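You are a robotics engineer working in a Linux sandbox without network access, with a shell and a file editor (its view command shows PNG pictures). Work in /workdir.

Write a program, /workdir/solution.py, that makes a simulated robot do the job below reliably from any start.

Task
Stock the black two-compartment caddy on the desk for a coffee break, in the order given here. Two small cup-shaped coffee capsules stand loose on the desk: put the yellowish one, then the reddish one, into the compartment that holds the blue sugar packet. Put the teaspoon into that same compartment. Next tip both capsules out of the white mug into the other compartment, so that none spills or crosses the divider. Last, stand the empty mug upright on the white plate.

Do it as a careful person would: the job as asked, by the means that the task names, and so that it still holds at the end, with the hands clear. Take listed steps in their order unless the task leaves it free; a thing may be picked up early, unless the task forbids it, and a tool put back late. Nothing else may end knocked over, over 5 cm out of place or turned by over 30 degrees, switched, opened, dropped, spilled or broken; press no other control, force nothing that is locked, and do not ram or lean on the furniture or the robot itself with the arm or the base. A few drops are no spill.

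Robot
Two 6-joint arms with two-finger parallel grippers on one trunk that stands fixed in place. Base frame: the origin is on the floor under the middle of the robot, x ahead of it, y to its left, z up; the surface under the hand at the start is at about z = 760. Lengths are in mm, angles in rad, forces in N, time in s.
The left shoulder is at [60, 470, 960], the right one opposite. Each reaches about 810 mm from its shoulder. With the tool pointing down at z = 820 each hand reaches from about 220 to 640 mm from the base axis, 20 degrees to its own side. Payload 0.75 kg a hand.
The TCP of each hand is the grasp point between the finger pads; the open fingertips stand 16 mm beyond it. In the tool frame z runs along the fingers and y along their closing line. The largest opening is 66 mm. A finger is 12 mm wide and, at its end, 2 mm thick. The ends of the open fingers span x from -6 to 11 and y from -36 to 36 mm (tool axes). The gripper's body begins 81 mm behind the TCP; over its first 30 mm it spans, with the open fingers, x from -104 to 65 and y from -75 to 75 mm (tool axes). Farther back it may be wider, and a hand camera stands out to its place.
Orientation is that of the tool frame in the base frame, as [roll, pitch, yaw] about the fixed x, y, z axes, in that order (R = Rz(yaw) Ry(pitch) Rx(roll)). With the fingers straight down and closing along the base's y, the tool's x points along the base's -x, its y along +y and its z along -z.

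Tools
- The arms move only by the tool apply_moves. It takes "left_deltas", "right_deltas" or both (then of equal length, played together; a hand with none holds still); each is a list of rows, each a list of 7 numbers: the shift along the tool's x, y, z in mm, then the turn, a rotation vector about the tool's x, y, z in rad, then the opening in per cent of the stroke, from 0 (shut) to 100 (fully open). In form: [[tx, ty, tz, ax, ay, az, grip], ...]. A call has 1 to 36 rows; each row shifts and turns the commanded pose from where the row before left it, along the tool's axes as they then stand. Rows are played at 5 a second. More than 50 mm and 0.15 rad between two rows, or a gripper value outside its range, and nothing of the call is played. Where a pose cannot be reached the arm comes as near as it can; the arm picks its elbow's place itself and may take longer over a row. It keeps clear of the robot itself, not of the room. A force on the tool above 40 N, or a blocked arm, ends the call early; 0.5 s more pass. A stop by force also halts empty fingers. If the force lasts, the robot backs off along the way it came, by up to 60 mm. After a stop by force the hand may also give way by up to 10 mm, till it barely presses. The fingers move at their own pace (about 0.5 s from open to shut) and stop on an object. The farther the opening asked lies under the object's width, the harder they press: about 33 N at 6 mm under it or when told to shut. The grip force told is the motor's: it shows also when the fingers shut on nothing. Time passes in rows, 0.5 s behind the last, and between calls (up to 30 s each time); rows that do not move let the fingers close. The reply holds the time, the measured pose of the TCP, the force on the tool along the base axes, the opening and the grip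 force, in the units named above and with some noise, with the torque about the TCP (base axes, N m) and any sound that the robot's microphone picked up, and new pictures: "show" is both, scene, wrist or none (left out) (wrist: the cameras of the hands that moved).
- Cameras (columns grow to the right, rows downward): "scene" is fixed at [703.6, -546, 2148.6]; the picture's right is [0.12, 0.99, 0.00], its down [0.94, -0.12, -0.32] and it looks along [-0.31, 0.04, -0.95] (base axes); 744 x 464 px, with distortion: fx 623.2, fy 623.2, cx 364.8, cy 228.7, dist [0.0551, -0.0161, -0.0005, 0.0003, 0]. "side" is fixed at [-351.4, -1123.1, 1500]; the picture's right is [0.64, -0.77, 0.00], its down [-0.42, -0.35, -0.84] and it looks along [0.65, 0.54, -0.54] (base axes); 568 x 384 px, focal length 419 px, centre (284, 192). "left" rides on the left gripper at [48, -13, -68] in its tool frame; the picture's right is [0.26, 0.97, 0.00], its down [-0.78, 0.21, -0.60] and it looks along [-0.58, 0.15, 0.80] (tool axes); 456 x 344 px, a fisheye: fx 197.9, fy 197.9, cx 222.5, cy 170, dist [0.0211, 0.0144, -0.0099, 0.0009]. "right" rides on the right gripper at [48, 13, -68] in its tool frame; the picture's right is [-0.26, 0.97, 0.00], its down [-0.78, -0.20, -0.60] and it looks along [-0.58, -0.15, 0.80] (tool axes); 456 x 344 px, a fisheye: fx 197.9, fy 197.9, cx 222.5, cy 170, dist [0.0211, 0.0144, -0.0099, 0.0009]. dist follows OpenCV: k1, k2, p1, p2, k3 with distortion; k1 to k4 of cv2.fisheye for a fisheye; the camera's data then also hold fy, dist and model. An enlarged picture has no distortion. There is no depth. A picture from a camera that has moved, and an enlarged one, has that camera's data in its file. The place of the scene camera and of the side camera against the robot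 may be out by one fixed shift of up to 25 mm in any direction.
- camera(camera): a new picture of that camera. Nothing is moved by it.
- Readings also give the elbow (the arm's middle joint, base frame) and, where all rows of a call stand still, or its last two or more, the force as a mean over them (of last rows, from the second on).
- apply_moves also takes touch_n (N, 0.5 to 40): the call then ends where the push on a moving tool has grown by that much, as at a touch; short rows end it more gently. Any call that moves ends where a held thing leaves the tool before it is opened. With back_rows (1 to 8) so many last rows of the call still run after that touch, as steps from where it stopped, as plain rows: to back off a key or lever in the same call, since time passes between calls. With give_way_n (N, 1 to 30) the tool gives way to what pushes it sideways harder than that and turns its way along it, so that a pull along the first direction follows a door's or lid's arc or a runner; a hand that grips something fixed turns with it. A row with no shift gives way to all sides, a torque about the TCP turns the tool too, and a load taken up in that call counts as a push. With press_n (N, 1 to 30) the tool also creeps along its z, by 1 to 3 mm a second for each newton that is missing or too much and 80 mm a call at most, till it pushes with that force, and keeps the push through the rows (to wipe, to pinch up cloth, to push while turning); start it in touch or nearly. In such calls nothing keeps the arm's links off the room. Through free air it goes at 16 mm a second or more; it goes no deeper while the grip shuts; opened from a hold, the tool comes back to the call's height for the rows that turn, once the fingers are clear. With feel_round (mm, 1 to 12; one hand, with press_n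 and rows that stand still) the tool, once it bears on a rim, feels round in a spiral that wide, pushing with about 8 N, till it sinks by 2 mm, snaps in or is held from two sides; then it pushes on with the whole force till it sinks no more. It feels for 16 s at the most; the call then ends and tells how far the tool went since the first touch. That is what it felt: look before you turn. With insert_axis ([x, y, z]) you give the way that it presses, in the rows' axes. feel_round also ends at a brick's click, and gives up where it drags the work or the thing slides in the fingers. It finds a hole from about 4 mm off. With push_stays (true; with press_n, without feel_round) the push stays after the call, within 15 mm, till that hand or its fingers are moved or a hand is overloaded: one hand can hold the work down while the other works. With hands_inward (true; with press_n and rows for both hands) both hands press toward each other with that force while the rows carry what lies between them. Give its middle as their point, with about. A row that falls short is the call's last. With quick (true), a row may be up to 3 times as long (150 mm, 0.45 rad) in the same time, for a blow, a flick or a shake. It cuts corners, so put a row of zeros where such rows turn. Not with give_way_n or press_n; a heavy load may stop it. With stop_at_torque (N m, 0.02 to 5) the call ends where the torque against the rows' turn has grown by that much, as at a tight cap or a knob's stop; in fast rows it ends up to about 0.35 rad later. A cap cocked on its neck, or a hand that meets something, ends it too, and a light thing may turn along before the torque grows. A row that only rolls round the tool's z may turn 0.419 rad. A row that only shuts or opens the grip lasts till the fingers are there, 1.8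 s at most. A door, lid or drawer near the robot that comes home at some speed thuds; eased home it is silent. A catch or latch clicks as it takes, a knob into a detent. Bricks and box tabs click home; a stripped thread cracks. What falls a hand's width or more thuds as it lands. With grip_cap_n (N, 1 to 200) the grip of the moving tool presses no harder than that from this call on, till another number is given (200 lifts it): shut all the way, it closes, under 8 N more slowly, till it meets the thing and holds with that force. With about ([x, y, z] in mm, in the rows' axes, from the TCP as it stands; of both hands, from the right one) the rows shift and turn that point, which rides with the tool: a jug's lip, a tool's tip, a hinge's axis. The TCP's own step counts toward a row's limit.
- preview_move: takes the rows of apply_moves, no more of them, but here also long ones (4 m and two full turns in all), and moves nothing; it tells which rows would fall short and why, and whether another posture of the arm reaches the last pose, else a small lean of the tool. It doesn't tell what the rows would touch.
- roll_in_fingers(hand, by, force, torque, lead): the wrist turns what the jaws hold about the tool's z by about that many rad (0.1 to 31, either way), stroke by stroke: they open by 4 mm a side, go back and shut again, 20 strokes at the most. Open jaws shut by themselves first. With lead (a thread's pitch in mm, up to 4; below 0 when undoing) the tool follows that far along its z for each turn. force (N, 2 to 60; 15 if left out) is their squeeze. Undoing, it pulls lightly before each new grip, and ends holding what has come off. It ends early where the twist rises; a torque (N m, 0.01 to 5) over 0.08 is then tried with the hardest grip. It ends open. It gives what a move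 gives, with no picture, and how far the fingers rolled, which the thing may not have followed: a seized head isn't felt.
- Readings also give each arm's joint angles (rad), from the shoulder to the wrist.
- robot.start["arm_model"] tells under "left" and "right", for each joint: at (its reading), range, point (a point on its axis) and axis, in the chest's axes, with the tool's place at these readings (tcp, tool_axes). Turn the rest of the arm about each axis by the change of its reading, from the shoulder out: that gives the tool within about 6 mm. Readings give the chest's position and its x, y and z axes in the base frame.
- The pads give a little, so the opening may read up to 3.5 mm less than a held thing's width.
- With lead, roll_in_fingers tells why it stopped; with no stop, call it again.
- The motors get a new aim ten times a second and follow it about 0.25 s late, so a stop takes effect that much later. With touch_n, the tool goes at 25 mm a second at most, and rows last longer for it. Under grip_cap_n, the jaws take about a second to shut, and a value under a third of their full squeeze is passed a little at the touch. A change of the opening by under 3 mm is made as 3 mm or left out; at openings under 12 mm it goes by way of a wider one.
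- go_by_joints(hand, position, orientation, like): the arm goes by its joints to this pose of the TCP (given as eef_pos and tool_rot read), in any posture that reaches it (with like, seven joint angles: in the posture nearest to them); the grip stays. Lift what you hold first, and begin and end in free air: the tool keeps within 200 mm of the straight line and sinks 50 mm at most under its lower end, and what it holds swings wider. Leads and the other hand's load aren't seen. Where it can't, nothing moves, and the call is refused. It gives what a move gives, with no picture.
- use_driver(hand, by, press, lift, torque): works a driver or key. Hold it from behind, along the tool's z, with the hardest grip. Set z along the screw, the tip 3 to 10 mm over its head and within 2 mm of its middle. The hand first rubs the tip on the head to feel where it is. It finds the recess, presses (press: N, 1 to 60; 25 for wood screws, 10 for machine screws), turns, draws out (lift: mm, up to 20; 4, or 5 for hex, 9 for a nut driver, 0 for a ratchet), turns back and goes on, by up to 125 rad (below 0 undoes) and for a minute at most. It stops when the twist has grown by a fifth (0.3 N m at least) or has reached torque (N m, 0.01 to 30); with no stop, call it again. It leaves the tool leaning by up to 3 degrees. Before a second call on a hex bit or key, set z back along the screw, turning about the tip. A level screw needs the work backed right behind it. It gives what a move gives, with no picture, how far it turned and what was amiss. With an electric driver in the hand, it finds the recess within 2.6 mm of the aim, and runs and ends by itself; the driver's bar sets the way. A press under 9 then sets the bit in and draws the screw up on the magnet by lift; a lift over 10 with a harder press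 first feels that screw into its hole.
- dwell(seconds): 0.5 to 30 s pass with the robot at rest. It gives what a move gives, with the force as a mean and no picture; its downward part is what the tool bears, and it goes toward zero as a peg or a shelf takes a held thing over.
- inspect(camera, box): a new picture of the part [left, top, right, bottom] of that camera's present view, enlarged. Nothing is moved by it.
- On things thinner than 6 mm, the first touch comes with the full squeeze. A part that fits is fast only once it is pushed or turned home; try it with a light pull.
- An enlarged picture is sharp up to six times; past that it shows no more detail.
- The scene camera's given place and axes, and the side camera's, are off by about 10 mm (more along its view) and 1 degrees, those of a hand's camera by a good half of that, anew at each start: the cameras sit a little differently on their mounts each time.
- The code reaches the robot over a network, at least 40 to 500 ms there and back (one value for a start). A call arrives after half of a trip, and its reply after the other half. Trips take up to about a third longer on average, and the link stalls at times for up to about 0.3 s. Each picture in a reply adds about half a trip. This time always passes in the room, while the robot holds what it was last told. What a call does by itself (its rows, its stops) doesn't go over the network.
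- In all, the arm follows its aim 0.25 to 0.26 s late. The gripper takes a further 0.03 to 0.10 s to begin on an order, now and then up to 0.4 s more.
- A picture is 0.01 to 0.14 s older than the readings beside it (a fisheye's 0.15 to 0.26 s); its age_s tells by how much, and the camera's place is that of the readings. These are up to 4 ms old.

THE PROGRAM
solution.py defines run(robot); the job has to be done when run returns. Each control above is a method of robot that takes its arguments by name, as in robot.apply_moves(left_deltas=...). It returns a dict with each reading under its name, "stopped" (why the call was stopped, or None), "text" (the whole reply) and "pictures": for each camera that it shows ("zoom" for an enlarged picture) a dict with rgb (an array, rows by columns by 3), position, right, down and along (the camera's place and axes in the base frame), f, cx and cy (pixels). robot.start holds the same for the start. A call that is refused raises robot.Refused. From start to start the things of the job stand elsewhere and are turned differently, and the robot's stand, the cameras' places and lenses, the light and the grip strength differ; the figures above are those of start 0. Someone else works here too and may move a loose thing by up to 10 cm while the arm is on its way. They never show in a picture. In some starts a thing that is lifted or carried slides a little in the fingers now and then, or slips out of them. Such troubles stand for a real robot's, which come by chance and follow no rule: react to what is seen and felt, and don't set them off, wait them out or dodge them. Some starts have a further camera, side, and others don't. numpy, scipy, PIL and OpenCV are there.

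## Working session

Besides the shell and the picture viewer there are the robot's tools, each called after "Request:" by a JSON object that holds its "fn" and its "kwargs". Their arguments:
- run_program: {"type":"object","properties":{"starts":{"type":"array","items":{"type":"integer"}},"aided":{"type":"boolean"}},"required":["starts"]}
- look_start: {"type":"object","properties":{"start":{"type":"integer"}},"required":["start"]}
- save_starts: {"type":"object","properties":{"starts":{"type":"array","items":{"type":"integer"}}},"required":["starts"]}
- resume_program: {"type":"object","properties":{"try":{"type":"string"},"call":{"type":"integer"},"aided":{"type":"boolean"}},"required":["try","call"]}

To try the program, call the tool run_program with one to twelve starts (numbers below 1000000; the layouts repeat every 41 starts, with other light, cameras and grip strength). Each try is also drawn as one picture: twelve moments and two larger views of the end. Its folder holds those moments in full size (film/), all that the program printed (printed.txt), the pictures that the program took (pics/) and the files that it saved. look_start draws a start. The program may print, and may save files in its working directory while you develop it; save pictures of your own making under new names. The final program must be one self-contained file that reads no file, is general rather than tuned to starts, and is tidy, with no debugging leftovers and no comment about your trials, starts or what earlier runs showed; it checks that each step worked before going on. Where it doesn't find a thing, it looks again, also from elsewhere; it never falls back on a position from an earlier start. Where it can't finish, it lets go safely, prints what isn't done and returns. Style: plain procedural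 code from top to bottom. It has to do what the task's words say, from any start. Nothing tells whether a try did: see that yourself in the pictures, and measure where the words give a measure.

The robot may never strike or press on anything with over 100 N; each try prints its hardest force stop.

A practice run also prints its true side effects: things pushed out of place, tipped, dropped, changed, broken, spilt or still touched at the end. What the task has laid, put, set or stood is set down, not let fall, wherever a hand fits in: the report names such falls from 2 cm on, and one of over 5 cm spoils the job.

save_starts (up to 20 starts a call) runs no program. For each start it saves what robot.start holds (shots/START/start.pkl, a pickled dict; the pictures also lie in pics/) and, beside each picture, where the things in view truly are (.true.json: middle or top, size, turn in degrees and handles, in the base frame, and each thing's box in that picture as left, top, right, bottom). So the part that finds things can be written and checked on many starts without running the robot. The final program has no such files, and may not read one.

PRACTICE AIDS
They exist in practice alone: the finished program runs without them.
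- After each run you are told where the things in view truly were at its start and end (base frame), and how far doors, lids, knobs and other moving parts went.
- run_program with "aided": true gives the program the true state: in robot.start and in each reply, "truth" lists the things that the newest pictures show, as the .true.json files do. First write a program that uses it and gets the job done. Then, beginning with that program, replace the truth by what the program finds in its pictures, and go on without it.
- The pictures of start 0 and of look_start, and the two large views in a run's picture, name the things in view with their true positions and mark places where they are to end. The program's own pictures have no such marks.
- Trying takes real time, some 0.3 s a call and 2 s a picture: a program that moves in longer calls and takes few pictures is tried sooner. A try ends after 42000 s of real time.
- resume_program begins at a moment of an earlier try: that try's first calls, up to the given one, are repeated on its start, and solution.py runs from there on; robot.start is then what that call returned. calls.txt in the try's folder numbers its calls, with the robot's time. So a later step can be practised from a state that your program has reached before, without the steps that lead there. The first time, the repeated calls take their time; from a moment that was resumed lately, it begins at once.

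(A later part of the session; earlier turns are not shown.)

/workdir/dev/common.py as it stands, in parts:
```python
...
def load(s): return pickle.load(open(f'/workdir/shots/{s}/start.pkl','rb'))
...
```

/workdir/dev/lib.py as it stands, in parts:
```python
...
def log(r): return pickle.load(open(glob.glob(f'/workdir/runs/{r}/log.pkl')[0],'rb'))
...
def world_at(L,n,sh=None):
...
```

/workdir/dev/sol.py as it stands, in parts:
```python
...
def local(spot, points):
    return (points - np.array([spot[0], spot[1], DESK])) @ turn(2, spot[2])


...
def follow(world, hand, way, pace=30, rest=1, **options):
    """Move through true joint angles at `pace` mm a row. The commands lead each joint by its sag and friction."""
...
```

```bash
cd /workdir && python3 -c "
import pickle
o=pickle.load(open('runs/018_start84/out.pkl','rb'));last=None
for t,m,c in o:
    c=[k for k in c if not(k[1]>30 and k[2]<30)]
    if c!=last: print(t,*m,*[' '.join(map(str,k))+';' for k in c])
    last=c
" | head -48; sed -n '20,26p' runs/018_start84/calls.txt | tr '\n' ' '
```

```text
None 87 189 -5 194 97; 201 -38 192 94;
None 89 187 -5 190 99; 199 -38 188 96;
None 89 187 -5 191 99; 199 -38 188 96;
None 89 187 -5 190 99; 199 -38 188 96;
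None 92 185 -5 196 101; 197 -38 194 98;
None 92 185 -5 196 101; 197 -38 194 99;
None 92 185 -5 196 101; 197 -38 194 98;
None 95 183 -8 196 104; 196 -41 194 101;
None 95 183 -8 196 104; 196 -41 193 101;
None 95 183 -8 196 104; 195 -41 193 101;
None 97 182 -8 199 106; 195 -41 197 103;
None 99 182 -8 204 109; 194 -41 202 105;
None 102 177 -7 208 111; 190 -41 206 108;
None 102 177 -8 208 112; 190 -41 205 108;
None 102 177 -8 208 112; 189 -41 205 108;
None 104 132 -41 186 118; 68 -60 96 144;
None 104 117 -46 182 117; 49 -65 21 109;
None 104 104 -55 171 148; 26 -71 17 102;
None 104 94 -62 146 176; 11 -75 17 102;
None 104 82 -70 94 145; -3 -78 17 102;
None 104 69 -79 18 106; -11 -81 17 102;
None 104 49 -80 17 102; -13 -81 17 102;
None 104 37 -79 18 102; -13 -81 17 102;
None 104 26 -77 18 102; -13 -81 17 102;
None 104 22 -78 17 102; -14 -81 17 102;
None 104 23 -78 17 102; -14 -81 17 102;
None 104 22 -78 17 102; -14 -81 17 102;
20 45.5 s apply_moves 21 45.5 s camera 22 47.4 s apply_moves 23 47.5 s camera 24 50.0 s apply_moves 25 53.5 s apply_moves 26 54.9 s apply_moves 
```

```bash
cd /workdir; sed -n '119,122p' runs/017_start90/calls.txt | tr '\n' ' '; sed -n '105,107p' runs/015_start65/calls.txt | tr '\n' ' '; cd dev && cat > mk_replay.py <<'E'
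from lib import *
import base64
r,n,k=sys.argv[1],int(sys.argv[2]),int(sys.argv[3])
L=log(r);w=world_at(L,n);w.pop('reply');w.pop('clutter');a=w['arms']['right'];way=np.array(a['trail'][-8:]);a['play']=L['calls'][n-2]['state']['arms']['right']['play']
open('/workdir/solution.py','w').write(open('sol.py').read()+'''
import pickle,base64
def run(robot):
    w,way=pickle.loads(base64.b64decode(%r));out=[]
    def caps(r): return [[*np.round(local(w['spots']['caddy'],np.array(t['centre']))).astype(int).tolist(),t['tilt']] for t in r['truth'] if t['name']=='coffee capsule']
    class R:
        def apply_moves(s,right_deltas):
            for rows in (right_deltas[:%d],right_deltas[%d:]):
                if not rows: continue
                r=m=robot.apply_moves(right_deltas=rows);last=None;same=0
                for i in range(60):
                    c=caps(r);out.append((r.get('heard',''),[t['tilt'] for t in r['truth'] if t['name']=='coffee mug'],c));same=same+1 if c==last else 0;last=c
                    if same>3: break
                    r=robot.preview_move(right_deltas=[[0,0,0,0,0,0,0]])
            return m
    w.update(robot=R(),reply=robot.start);follow(w,'right',way,8,rest=5)
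    last=None
    for t,m,c in out:
        c=[k for k in c if not(k[1]>30 and k[2]<30)]
        if last is None or len(c)!=len(last) or np.abs(np.array(c)-last).max()>2: print(t,*m,*[' '.join(map(str,k))+';' for k in c]);last=c
'''%(base64.b64encode(pickle.dumps((w,way))),k,k))
E
python3 mk_replay.py 017_start90 122 10
```

```text
119 270.9 s apply_moves 120 271.1 s camera 121 274.4 s apply_moves 122 279.7 s apply_moves 105 263.8 s apply_moves 106 264.2 s camera 107 272.1 s apply_moves 
```

Request:
{"fn": "resume_program", "kwargs": {"try": "017_start90", "call": 121, "aided": true}}

```text
start 90: the program ran to its end; ended at 282 s after 11 calls; force stops 0; side effects: coffee mug tipped; coffee mug is still touched; picture: runs/019_start90/film.png
truly, at the start (base frame, mm): coffee capsule middle [597.0, -608.0, 773.0], turned 62.0 degrees; caddy top [417.0, -769.0, 764.0], turned 132.0 degrees; coffee capsule middle [517.0, -610.0, 773.0], turned 110.0 degrees; teaspoon middle [439.0, -508.0, 767.0], turned 29.0 degrees; coffee mug middle [105.0, -839.0, 807.0], turned 132.0 degrees; caddy top [331.0, -848.0, 764.0], turned 132.0 degrees; coffee capsule middle [128.0, -865.0, 780.0], turned 132.0 degrees; coffee capsule middle [106.0, -840.0, 780.0], turned 132.0 degrees; used plate middle [166.0, -1034.0, 770.0], turned -54.0 degrees
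truly, at the end (base frame, mm): coffee capsule middle [384.0, -739.0, 777.0], turned 92.0 degrees; caddy top [417.0, -769.0, 764.0], turned 132.0 degrees; coffee capsule middle [428.0, -750.0, 777.0], turned 148.0 degrees; teaspoon middle [354.0, -708.0, 771.0], turned 94.0 degrees; coffee mug middle [459.0, -939.0, 1027.0], turned 88.0 degrees; caddy top [331.0, -848.0, 764.0], turned 132.0 degrees; coffee capsule middle [386.0, -956.0, 777.0], turned 47.0 degrees; coffee capsule middle [392.0, -867.0, 777.0], turned -153.0 degrees; used plate middle [166.0, -1034.0, 770.0], turned -54.0 degrees; food packet middle [491.0, -851.0, 832.0], turned 132.0 degrees; carry caddy middle [374.0, -809.0, 865.0], turned 132.0 degrees; handwheel middle [647.0, -845.0, 975.0], turned to -0.0 degrees (shut 0.0, open 360.0); thread spool middle [561.0, -1149.0, 1227.0], turned -148.0 degrees; stitch selector middle [648.0, -743.0, 965.0], turned to 0.0 degrees (shut 0.0, open 70.0); winder spindle middle [700.0, -797.0, 1033.0], turned to 0.0 degrees (shut 0.0, open 360.0); thread spool middle [599.0, -1160.0, 1227.0], turned 142.0 degrees
truly, parts that move: stitch selector turns from 0 (shut) to 70 (open) degrees: 0 at the start, 0 to 0 on the way, 0 at the end; handwheel turns from 0 (shut) to 360 (open) degrees: -0 at the start, -0 to -0 on the way, -0 at the end; winder spindle turns from 0 (shut) to 360 (open) degrees: 0 at the start, 0 to 0 on the way, 0 at the end; sewing speed dial turns from 0 (shut) to 70 (open) degrees: 0 at the start, 0 to 0 on the way, 0 at the end; sewing machine switch turns from 0 (shut) to 20 (open) degrees: -0 at the start, -0 to -0 on the way, -0 at the end; bobbin cover slides from 0 (shut) to 28 (open) mm: 0 at the start, 0 to 0 on the way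, 0 at the end; letter scale tare button slides from 0 (shut) to 2 (open) mm: -0 at the start, -0 to -0 on the way, -0 at the end
 104 197 -22 210 113; 178 4 223 111;
thud, thud 122 120 -89 17 102; 57 -26 17 102;
```

```bash
cd /workdir/dev && python3 mk_replay.py 017_start90 122 23
```

```text
(no output)
```

Request:
{"fn": "resume_program", "kwargs": {"try": "017_start90", "call": 121, "aided": true}}

```text
start 90: the program ran to its end; ended at 280 s after 5 calls; force stops 0; side effects: coffee mug tipped; coffee mug is still touched; picture: runs/020_start90/film.png
truly, at the start (base frame, mm): coffee capsule middle [597.0, -608.0, 773.0], turned 62.0 degrees; caddy top [417.0, -769.0, 764.0], turned 132.0 degrees; coffee capsule middle [517.0, -610.0, 773.0], turned 110.0 degrees; teaspoon middle [439.0, -508.0, 767.0], turned 29.0 degrees; coffee mug middle [105.0, -839.0, 807.0], turned 132.0 degrees; caddy top [331.0, -848.0, 764.0], turned 132.0 degrees; coffee capsule middle [128.0, -865.0, 780.0], turned 132.0 degrees; coffee capsule middle [106.0, -840.0, 780.0], turned 132.0 degrees; used plate middle [166.0, -1034.0, 770.0], turned -54.0 degrees
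truly, at the end (base frame, mm): coffee capsule middle [384.0, -739.0, 777.0], turned 92.0 degrees; caddy top [417.0, -769.0, 764.0], turned 132.0 degrees; coffee capsule middle [428.0, -750.0, 777.0], turned 148.0 degrees; teaspoon middle [354.0, -708.0, 771.0], turned 94.0 degrees; coffee mug middle [459.0, -938.0, 1026.0], turned 88.0 degrees; caddy top [331.0, -848.0, 764.0], turned 132.0 degrees; coffee capsule middle [314.0, -883.0, 777.0], turned -131.0 degrees; used plate middle [166.0, -1034.0, 770.0], turned -54.0 degrees; food packet middle [491.0, -851.0, 832.0], turned 132.0 degrees; carry caddy middle [374.0, -809.0, 865.0], turned 132.0 degrees; handwheel middle [647.0, -845.0, 975.0], turned to -0.0 degrees (shut 0.0, open 360.0); stitch selector middle [648.0, -743.0, 965.0], turned to 0.0 degrees (shut 0.0, open 70.0); thread spool middle [561.0, -1149.0, 1227.0], turned -148.0 degrees; winder spindle middle [700.0, -797.0, 1033.0], turned to 0.0 degrees (shut 0.0, open 360.0); thread spool middle [599.0, -1160.0, 1227.0], turned 142.0 degrees; sewing speed dial middle [648.0, -743.0, 875.0], turned to 0.0 degrees (shut 0.0, open 70.0)
truly, parts that move: handwheel turns from 0 (shut) to 360 (open) degrees: -0 at the start, -0 to -0 on the way, -0 at the end; stitch selector turns from 0 (shut) to 70 (open) degrees: 0 at the start, 0 to 0 on the way, 0 at the end; winder spindle turns from 0 (shut) to 360 (open) degrees: 0 at the start, 0 to 0 on the way, 0 at the end; sewing speed dial turns from 0 (shut) to 70 (open) degrees: 0 at the start, 0 to 0 on the way, 0 at the end; sewing machine switch turns from 0 (shut) to 20 (open) degrees: -0 at the start, -0 to -0 on the way, -0 at the end
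thud, thud 121 235 -37 13 102; 18 -95 17 102;
```

```bash
cd /workdir && cat build.sh && wc -l src/*.py && cat src/10_base.py src/32_grasp.py src/35_move.py
```

```text
#!/bin/sh
# ./build.sh        -> dev/sol.py and a logging solution.py;  ./build.sh final -> plain solution.py
cd /workdir; cat src/[0-9]*.py > dev/sol.py
if [ "$1" = final ]; then cp dev/sol.py solution.py; else cat dev/sol.py dev/wrap.py > solution.py; fi
python3 -m py_compile solution.py
  118 src/10_base.py
  389 src/20_vision.py
  126 src/25_small.py
  192 src/30_plan.py
  179 src/32_grasp.py
  162 src/35_move.py
  327 src/40_task.py
 1493 total
"""Stock the caddy: two capsules and the teaspoon beside the sugar, the mug's capsules
into the other compartment, the mug onto the plate. Lengths in mm, angles in rad."""
import cv2
import numpy as np
from scipy import ndimage
from scipy.optimize import least_squares
from scipy.spatial.transform import Rotation

RANDOM = np.random.default_rng(0)
DESK = 760.0
UP = np.array([0.0, 0.0, 1.0])
SHOULDER = {"left": np.array([60.0, 470, 960]), "right": np.array([60.0, -470, 960])}
MIRROR = {"left": -1, "right": 1}
JOINT_LOW = np.array([-3.054, -1.815, 0.035, -3.054, -1.832, -3.054])
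JOINT_HIGH = np.array([3.054, 1.221, 3.106, 3.054, 2.199, 3.054])
UPPER_ARM = np.array([59.55, 0, 300])
FOREARM, WRIST_TO_TCP, STROKE = 300.0, 200.0, 66.0
FINGERTIP = np.array([3.0, 0, 16])          # the point between the fingertips, tool frame

# The things' sizes; heights count from the desk.
CADDY_RIM, CADDY_TOP, CADDY_FLOOR = 117.0, 210.0, 4.0
MUG_RADIUS, MUG_BORE, MUG_HEIGHT = 40.0, 36.3, 95.0
PLATE_RADIUS, PLATE_RIM, PLATE_WELL = 99.5, 19.0, 7.0


# ---------------------------------------------------------------- geometry

def turn(axis, angle):
    """Rotation matrices about the x (0), y (1) or z (2) axis."""
    angle = np.asarray(angle, float)
    i, j = (axis + 1) % 3, (axis + 2) % 3
    m = np.zeros(angle.shape + (3, 3))
    m[..., axis, axis] = 1
    m[..., i, i] = m[..., j, j] = np.cos(angle)
    m[..., j, i] = np.sin(angle)
    m[..., i, j] = -np.sin(angle)
    return m


def spin(vector):
    """Rotation matrices of rotation vectors."""
    vector = np.asarray(vector, float)
    return Rotation.from_rotvec(vector.reshape(-1, 3)).as_matrix().reshape(vector.shape + (3,))


def xyz(x, y, z):
    return np.stack(np.broadcast_arrays(x, y, z), -1).astype(float)


def wrap(angle):
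    return (angle + np.pi) % (2 * np.pi) - np.pi


def placed(spot, points):
    """Points of a thing that stands on the desk at spot = (x, y, yaw), in the base frame."""
    return np.asarray(points, float) @ turn(2, spot[2]).T + [spot[0], spot[1], DESK]


def local(spot, points):
    return (points - np.array([spot[0], spot[1], DESK])) @ turn(2, spot[2])


def ring(radius, z, n=48):
    a = np.arange(n) * 2 * np.pi / n
    return xyz(radius * np.cos(a), radius * np.sin(a), z)


def rounded(half_x, half_y, radius, z):
    a = (np.arange(4)[:, None] + np.linspace(0.001, 0.999, 7)).ravel() * np.pi / 2
    c, s = np.cos(a), np.sin(a)
    return xyz(np.sign(c) * (half_x - radius) + radius * c, np.sign(s) * (half_y - radius) + radius * s, z)


def oblong(x0, x1, y0, y1, z):
    return xyz([x0, x1, x1, x0], [y0, y0, y1, y1], z)


def along(corners, step):
    """Evenly spaced points round a closed polygon."""
    corners = np.vstack([corners, corners[:1]])
    length = np.r_[0, np.cumsum(np.linalg.norm(np.diff(corners, axis=0), axis=1))]
    at = np.arange(0, length[-1], step)
    return np.stack([np.interp(at, length, c) for c in corners.T], -1)


def forward(hand, q):
    """TCP, tool axes and elbow for joint angles q."""
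    q = np.asarray(q, float)
    axes = turn(2, q[..., 0]) @ turn(1, q[..., 1])
    elbow = SHOULDER[hand] + axes @ UPPER_ARM
    axes = axes @ turn(1, q[..., 2])
    wrist = elbow + FOREARM * axes[..., 2]
    axes = axes @ turn(2, q[..., 3]) @ turn(1, q[..., 4]) @ turn(2, q[..., 5])
    return wrist + WRIST_TO_TCP * axes[..., 2], axes, elbow


def inverse(hand, tcp, axes):
    """Joint angles (elbow up, wrist bent forward) for a tool pose, and the reach to spare."""
    wrist = tcp - WRIST_TO_TCP * axes[..., 2] - SHOULDER[hand]
    upper, crank = np.linalg.norm(UPPER_ARM), np.arctan2(UPPER_ARM[0], UPPER_ARM[2])
    far = np.linalg.norm(wrist, axis=-1)
    bend = np.arccos(np.clip((far ** 2 - upper ** 2 - FOREARM ** 2) / (2 * upper * FOREARM), -1, 1))
    rise = np.arctan2(FOREARM * np.sin(bend), upper + FOREARM * np.cos(bend))
    q0 = np.arctan2(wrist[..., 1], wrist[..., 0])
    q1 = np.arccos(wrist[..., 2] / far) - rise - crank
    q2 = bend + crank
    m = np.swapaxes(turn(2, q0) @ turn(1, q1 + q2), -1, -2) @ axes
    q3 = np.arctan2(m[..., 1, 2], m[..., 0, 2])
    q4 = np.arccos(np.clip(m[..., 2, 2], -1, 1))
    q5 = np.arctan2(m[..., 2, 1], -m[..., 2, 0])
    return np.stack([q0, q1, q2, q3, q4, q5], -1), upper + FOREARM - far


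def read_joints(reply, hand):
    s = MIRROR[hand]
    return np.array(reply[hand + "_joint angles"])[[0, 1, 3, 4, 5, 6]] * [s, 1, 1, s, 1, s]



# ---------------------------------------------------------------- planning grasps, releases and the pour

HOVER = 70.0                                # how far the hand backs off along its fingers
CAPSULE_BALLS = np.vstack([balls(ring(16, 1, 8), 1), balls([0, 0, 15], 13)])
SPOON_BALLS = np.vstack([balls(xyz(np.arange(-66, 30, 12), 0, np.linspace(3, 12, 8)), 3),
                         balls(ring(1, 9, 8) * [22, 13, 1] + [46, 0, 0], 1), balls([46, 0, 6], 6)])
MUG_BALLS = np.vstack([balls(ring(38, z, 18), 2) for z in (2, 32, 62, 93)]
                      + [balls([part.mean(0) for part in handle_parts()], 8)])
STAND_RANGES = [(-np.pi, np.pi), (-12, 12), (-12, 12)]


def in_hand(body, spot, tcp, axes):
    """The balls of a thing that stands at `spot`, in the frame of the tool that takes it."""
    points = (placed(spot, body[:, :3]) - tcp[..., None, :]) @ axes
    return np.concatenate([points, np.broadcast_to(body[:, 3:], points.shape[:-1] + (1,))], -1)


def judge_dip(world, distance, hand, tcp, axes, out, gap, load=NOTHING):
    """A plan for a pose that is entered straight from `out` away. Where the arm would be stretched,
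    the hand leans at the entry."""
    across, spare = np.cross(tcp - SHOULDER[hand], UP), inverse(hand, tcp + out, axes)[1]
    lean = across * (np.clip((35 - spare) / WRIST_TO_TCP, 0, 0.2) / np.linalg.norm(across, axis=1))[:, None]
    t = np.array([0, 0.4, 1])[:, None, None]
    q, cost, slack = judge(world, distance, hand, tcp + t * out, spin(t * lean) @ axes, gap, load)
    return dict(tcp=tcp, axes=axes, entry=q[-1], cost=cost.max(0) + 0.2 * cost.mean(0), slack=slack.min(0))


def plan_capsule_grasp(world, hand, name, like=None):
    spot, distance = world["spots"][name], obstacles(world, [name, "desk"])

    def option(yaw, pitch, roll):
        axes = hand_down(yaw, pitch, roll)
        tcp = placed(spot, [0, 0, 13]) - carried(axes, FINGERTIP - [0, 0, 5])
        plan = judge_dip(world, distance, hand, tcp, axes, -HOVER * axes[..., 2], 60)
        plan["cost"] += 0.6 * (pitch - 0.15) ** 2 + 4 * roll ** 2 + 0.01 * plan["entry"][:, 5] ** 2
        plan["cost"] += 3 * np.sin(yaw - spot[2]) ** 2 * (spot[2] != 0)     # one that lies is taken across its axis
        return plan

    return choose(option, [(-np.pi, np.pi), (-0.9, 0.9), (-0.2, 0.2)], like)


def plan_capsule_release(world, hand, name, like=None):
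    """Where the held capsule stands on the floor of the sugar's compartment."""
    load, upright = world["arms"][hand]["load"], UP @ world["arms"][hand]["grasp"][1]
    caddy, distance, side = world["spots"]["caddy"], obstacles(world, [name, "desk"]), np.sign(world["sugar"][1])

    def option(u, v, yaw, pitch, roll, drop):
        axes = hand_down(caddy[2] + side * np.pi / 2 + yaw, pitch, roll)
        points = load[:, :3] @ np.swapaxes(axes, 1, 2)
        tcp = placed(caddy, xyz(u, side * v, CADDY_FLOOR + drop))
        tcp -= xyz(*points[..., :2].mean(1).T, (points[..., 2] - load[:, 3]).min(1))
        plan = judge_dip(world, distance, hand, tcp, axes, (CADDY_RIM + 25) * UP, 46, load)
        plan["cost"] += drop / 25 + 1.5 * (1 - carried(axes, upright)[:, 2]) + np.maximum(v - 42, 0) / 60
        return plan

    return choose(option, [(-140, 140), (25, 95), (-0.6, 0.6), (-0.3, 0.3), (-0.35, 0.35), (0, 12)], like, 50, 40)


def plan_spoon_grasp(world, hand, name, like=None):
    spot, distance = world["spots"][name], obstacles(world, [name, "desk"])

    def option(flip, skew, pitch, roll, at):
        axes = hand_down(spot[2] + skew, pitch, roll) @ turn(2, np.pi * (flip > 0))
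        tcp = placed(spot, xyz(at, 0, 2 + np.abs(axes[:, 2]) @ [5, 15, 0])) - carried(axes, FINGERTIP)
        plan = judge_dip(world, distance, hand, tcp, axes, -HOVER * axes[..., 2], 40)
        plan["cost"] += 1.2 * (pitch + 0.3) ** 2 + 3 * roll ** 2 + 3 * skew ** 2 + ((at + 14) / 35) ** 2
        return plan

    return choose(option, [(-1, 1), (-0.4, 0.4), (-0.7, 0.6), (-0.7, 0.7), (-30, 5)], like)


def plan_spoon_release(world, hand, name, like=None):
    """Where the held spoon is as near the floor of the sugar's compartment as the hand can bring it."""
    caddy, side, load = world["spots"]["caddy"], np.sign(world["sugar"][1]), world["arms"][hand]["load"]
    distance = obstacles(world, [name, "desk"], capsule=(11, 55))

    def option(u, v, flip, yaw, pitch, roll, drop):
        axes = hand_down(caddy[2] + yaw, pitch, roll) @ turn(2, np.pi * (flip > 0))
        points = load[:, :3] @ np.swapaxes(axes, 1, 2)
        heights = points[..., 2] - load[:, 3]
        tcp = placed(caddy, xyz(u, side * v, CADDY_FLOOR + drop - heights.min(1)))
        plan = judge_dip(world, distance, hand, tcp, axes, (CADDY_RIM + 25) * UP, 20, load)
        plan["cost"] += (drop + heights.mean(1) - heights.min(1)) / 12
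        return plan

    return choose(option, [(-140, 140), (40, 100), (-1, 1), (-0.7, 0.7), (-0.5, 0.5), (-0.2, 0.2), (0, 30)], like, 80, 60)


def rim_grasp(spot, around, flip, lean):
    """Tool pose with the fingers on both sides of the mug's wall, `around` from its handle."""
    axes = hand_down(spot[2] + around + np.pi / 2, lean) @ turn(2, np.pi * (flip > 0))
    pinch = placed(spot, xyz(38 * np.cos(around), 38 * np.sin(around), MUG_HEIGHT - 12))
    return pinch - carried(axes, [1, 0, 0]), axes


def stand_option(world, distance, hand, grasp, yaw, x, y):
    """The mug, taken at its spot with the given tool pose, turned by `yaw` and stood on the plate."""
    mug, (tcp, axes) = world["spots"]["mug"], grasp
    foot = standing(world["spots"], "mug", [0, 0, 0])
    goal = placed(world["spots"]["plate"], xyz(x, y, PLATE_WELL)) + carried(turn(2, yaw), tcp - foot)
    tool = turn(2, yaw) @ axes
    plan = judge_dip(world, distance, hand, goal, tool, -55 * tool[..., 2], 30, in_hand(MUG_BALLS, mug, tcp, axes))
    plan["cost"] += (x ** 2 + y ** 2) / 20 ** 2 + 0.02 * yaw ** 2
    return plan


def plan_stand(world, hand, name, like=None):
    distance, grasp = obstacles(world, [name, "desk", "plate"]), world["arms"][hand]["grasp"]
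    return choose(lambda *values: stand_option(world, distance, hand, grasp, *values), STAND_RANGES, like)


def spill_margin(world, lips, axes):
    """How far capsules that slide over the lips, along the z of the axes, pass from the tops of the caddy's
    rim and divider as they fall into the compartment without sugar."""
    speed, across, time = (a.reshape(-1, 1, 1, 1) for a in np.meshgrid([50, 500], [-17, 17], np.arange(0, 0.2, 0.015)))
    flight = lips + (8 + speed * time) * axes[..., 2] + across * axes[..., 1] - 16 * axes[..., 0] - 4900 * time ** 2 * UP
    u, v, z = np.moveaxis(local(world["spots"]["caddy"], flight), -1, 0)
    rim = joined(-outside_box(u, v, 174, 124, 30), CADDY_RIM - z)
    divider = joined(-np.sign(world["sugar"][1]) * v - 4, -over_divider(u, z))
    return np.minimum(rim, divider).min((0, 1)) - 17


def plan_pour(world, hand, name, grasp=None):
    """The mug tipped over its lip at (u, v, z) of the caddy. The fingers stay on top, where it can't pivot in them;
    the lip slides on and rises towards the end to keep the hand off the caddy."""
    mug, caddy, side = world["spots"][name], world["spots"]["caddy"], -np.sign(world["sugar"][1])
    distance, (tcp, axes) = obstacles(world, [name, "desk", "plate"]), grasp or world["arms"][hand]["grasp"]
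    middle, load = placed(mug, [0, 0, MUG_HEIGHT]), in_hand(MUG_BALLS, mug, tcp, axes)
    steepest = 132 if world["tipped"] else 123

    def option(heading, twist, u, v, z, slide, rise, degrees=(50, 80, 97, 107, 116, steepest)):
        tilts = np.radians(degrees)[:, None]
        facing = np.arctan2(middle[1] - tcp[1], middle[0] - tcp[0]) + twist
        spout = turn(2, caddy[2] + heading) @ turn(1, tilts)
        late = ramp(tilts, 1.75, 2.25)
        lips = placed(caddy, xyz(u + slide * late, side * v, z + 110 * np.maximum(np.cos(tilts), 0) + rise * late ** 1.5))
        tipped = spout @ turn(2, -facing)
        goal = lips - MUG_RADIUS * spout[..., 0] + carried(tipped, tcp - middle)
        q, cost, slack = judge(world, distance, hand, goal, tipped @ axes, 4, load, 14)
        margin, jump = spill_margin(world, lips[2:5], spout[2:5]), np.abs(np.diff(q, axis=0)).max((0, 2))
        cost = 2 * cost.max(0) + 0.5 * cost.mean(0) + 8 * tight(margin / 12) + tight((1.3 - jump) / 0.15)
        return dict(way=np.swapaxes(q, 0, 1), entry=q[0], cost=cost + (z + rise / 3) / 60 + twist ** 2,
                    slack=np.minimum(slack.min(0), margin))

    ranges = [(0, 2 * np.pi), (-0.3, 0.3), (-130, 130), (40, 100), (95, 180), (-60, 60), (0, 180)]
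    plan = choose(option, ranges, None, 50, 50)
    return dict(plan, way=option(*plan["values"][:, None], np.linspace(50, steepest, 16))["way"][0])


def plan_mug_grasp(world, hand, name, like=None):
    """A grasp of the mug's rim from which it can be both tipped out and stood on the plate."""
    mug, distance = world["spots"][name], obstacles(world, [name, "desk", "plate"])

    def option(around, flip, lean, *stand):
        tcp, axes = rim_grasp(mug, around, flip, lean)
        plan = judge_dip(world, distance, hand, tcp, axes, -HOVER * axes[..., 2], 40)
        end = stand_option(world, distance, hand, (tcp, axes), *stand)
        plan["cost"] += end["cost"] + 2 * lean ** 2 + tight((0.9 - np.abs(np.abs(around) - 1.4)) / 0.15)
        return dict(plan, slack=np.minimum(plan["slack"], end["slack"]))

    if like is not None:
        return choose(option, None, like)
    plans = [choose(option, [(-2.4, 2.4), (flip, flip), (-0.1, 0.1), *STAND_RANGES]) for flip in (-1, 1)]
    for plan in plans:
        plan["cost"] += plan_pour(world, hand, name, (plan["tcp"], plan["axes"]))["cost"]
    return min(plans, key=lambda plan: plan["cost"])


# For each thing: its body, its planners, the opening to take it with, the gaps that mean that it is held,
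# the squeeze (N), how far the hand leans on it to set it down, and how much wider the fingers then open.
HANDLING = {
    **{name: dict(body=CAPSULE_BALLS, grasp=plan_capsule_grasp, release=plan_capsule_release,
                  opening=58, gaps=(18, 44), squeeze=10, lean=3, slacken=16) for name in TINT},
    "teaspoon": dict(body=SPOON_BALLS, grasp=plan_spoon_grasp, release=plan_spoon_release,
                     opening=30, gaps=(0.7, 16), squeeze=200, lean=3, slacken=16),
    "mug": dict(body=MUG_BALLS, grasp=plan_mug_grasp, release=plan_stand,
                opening=40, gaps=(0.7, 14), squeeze=200, lean=8, slacken=25),
}

# ---------------------------------------------------------------- moving and looking

DEAD_BAND = np.array([4, 30, 10, 5, 7, 5]) / 1000      # by how much a joint's command turns back before the joint does
EMPTY = dict(holds=None, load=NOTHING, upright=None)


class Trouble(Exception):
    """A step went wrong and may be tried again."""


def joints(world, hand):
    """The arm's true joint angles."""
    return read_joints(world["reply"], hand) + world["errors"][hand][:6]


def pose(world, hand):
    return forward(hand, joints(world, hand))[:2]


def finger_gap(world, hand):
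    return world["reply"][hand + "_finger_gap"]


def rows_between(hand, q):
    """Shifts and turns, in the tool's axes, from each posture to the next."""
    tcp, axes, _ = forward(hand, q)
    back = np.swapaxes(axes[:-1], 1, 2)
    return np.c_[carried(back, np.diff(tcp, axis=0)), Rotation.from_matrix(back @ axes[1:]).as_rotvec()]


def row_sizes(rows, shift, angle):
    return np.maximum(np.linalg.norm(rows[:, :3], axis=1) / shift, np.linalg.norm(rows[:, 3:], axis=1) / angle)


def follow(world, hand, way, pace=30, rest=1, **options):
    """Move through true joint angles at `pace` mm a row. The commands lead each joint by its sag and friction."""
    arm = world["arms"][hand]
    way = np.vstack([joints(world, hand), way])
    sizes = np.maximum(row_sizes(rows_between(hand, way), pace, min(pace / 200, 0.13)),
                       np.abs(np.diff(way, axis=0)).max(1) / 0.15)
    at = np.r_[0, np.cumsum(sizes + 1e-9)]
    way = np.stack([np.interp(np.linspace(0, at[-1], int(at[-1]) + 2), at, q) for q in way.T], 1)
    last, sag, commands = way[0], arm["command"] - way[0] - arm["play"], [arm["command"]]
    for q in way[1:]:
        moves = np.abs(q - last) > 0.002
        arm["play"], last = np.where(moves, np.sign(q - last) * DEAD_BAND / 2, arm["play"]), np.where(moves, q, last)
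        step = np.array([commands[-1], np.clip(last + sag + arm["play"], JOINT_LOW, JOINT_HIGH)])
        commands += list(np.linspace(*step, 2 + int(row_sizes(rows_between(hand, step), 48, 0.145)[0]))[1:])
    grip = 100 * arm["opening"] / STROKE
    rows = [[*row, grip] for row in rows_between(hand, np.array(commands + commands[-1:] * rest)).tolist()]
    for first in range(0, len(rows), 36):
        reply = world["reply"] = world["robot"].apply_moves(**{hand + "_deltas": rows[first:first + 36]}, **options)
        arm["command"] = commands[min(first + 36, len(commands) - 1)]
        if reply["stopped"]:
            arm.update(command=read_joints(reply, hand), play=np.zeros(6))
            world["reply"] = world["robot"].dwell(seconds=2)
        check_grip(world, hand)
        if reply["stopped"]:
            raise Trouble("the arm was stopped")


def check_grip(world, hand):
    arm, name = world["arms"][hand], world["arms"][hand]["holds"]
    if name and finger_gap(world, hand) < HANDLING[name]["gaps"][0]:
        arm.update(EMPTY)
        world["spots"][name] = np.r_[pose(world, hand)[0][:2], world["spots"][name][2]]
        raise Trouble(f"the {name} slipped out of the fingers")


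def advance(world, hand, way, pace, **options):
    """Follow a way into a tight place and remember it, to come back out along it."""
    world["arms"][hand]["trail"] += [joints(world, hand), *way]
    follow(world, hand, way, pace, **options)


def withdraw(world, hand, pace=15):
    trail = world["arms"][hand]["trail"]
    if trail:
        nearest = np.argmin(np.abs(trail - joints(world, hand)).max(1))
        follow(world, hand, trail[nearest::-1], pace)
        trail.clear()


def travel(world, hand, goal):
    """Go to a posture through free air; an empty hand opens on the way."""
    arm = world["arms"][hand]
    withdraw(world, hand)
    arm["opening"] = 0 if arm["holds"] else STROKE
    follow(world, hand, plan_way(world, hand, goal), 25 if arm["holds"] else 35)


def line(world, hand, tcp, axes):
    """Postures that take the tool straight to a pose."""
    now = joints(world, hand)
    start, tool, _ = forward(hand, now)
    t = np.linspace(0, 1, 12)[:, None]
    way = inverse(hand, start + t * (tcp - start), tool @ spin(t * Rotation.from_matrix(tool.T @ axes).as_rotvec()))[0]
    way[:, 2] = np.maximum(way[:, 2], 0.35)
    return np.unwrap(np.vstack([now, way]), axis=0)


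def reach(world, hand, tcp, axes, pace, within, **options):
    """Advance straight to a pose and correct what friction has left of the way."""
    advance(world, hand, line(world, hand, tcp, axes), pace, **options)
    pushed = 0
    for _ in range(3):
        miss = np.linalg.norm(pose(world, hand)[0] - tcp)
        if miss < within:
            break
        pushed += miss
        if pushed > within + 15:
            raise Trouble("something is in the hand's way")
        follow(world, hand, line(world, hand, tcp, axes), pace)


def touch_down(world, hand, tcp, axes):
    """Lower the hand from a pose till it rests lightly on the desk; a slanting one a little harder,
    so that the lower finger stays down while it closes."""
    lag, wanted = 0, 3 + 10 * abs(axes[2, 1])
    for _ in range(5):
        goal = np.r_[tcp[:2], pose(world, hand)[0][2] - (wanted - lag + 2)]
        follow(world, hand, line(world, hand, goal, axes), 5)
        lag = max(lag + pose(world, hand)[0][2] - goal[2], 0)
        if lag > wanted:
            break


def set_fingers(world, hand, opening, **options):
    """Open or close the fingers and wait till they stand still; tells their gap."""
    world["arms"][hand]["opening"] = opening
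    for _ in range(6):
        before = finger_gap(world, hand)
        follow(world, hand, joints(world, hand), rest=3, **options)
        if min(abs(finger_gap(world, hand) - before), abs(finger_gap(world, hand) - opening)) < 0.6:
            break
    return finger_gap(world, hand)


def snap(world, source, box=None):
    """A new shot of the scene camera or of a hand's; with a box, that part of it enlarged."""
    robot, arm = world["robot"], world["arms"].get(source)
    reply = robot.inspect(camera=source, box=box) if box else robot.camera(camera=source)
    shot = shot_of(reply["pictures"]["zoom" if box else source], source, world["reply"])
    if arm and arm["holds"]:
        shot["held"] = [1.1 * arm["load"][:, :3] - 0.1 * arm["load"][:, :3].mean(0)]
    return shot


def look(world, source, box=None):
    return corrected(snap(world, source, box), world["errors"])


def sharpen(world, cam, spot, radius):
    """The camera's view of what lies round a spot, enlarged if it is too coarse."""
    point = placed(spot, [0, 0, 10])
    if np.linalg.norm(point - cam["position"]) < cam["f"]:
        return cam
    pixels = project(cam, point + ring(radius, 0, 16))
    size = np.array(cam["rgb"].shape[1::-1])
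    low = np.clip(pixels.min(0), 0, size - 40)
    return look(world, cam["source"], [int(v) for v in np.r_[low, np.clip(pixels.max(0), low + 40, size)]])
```

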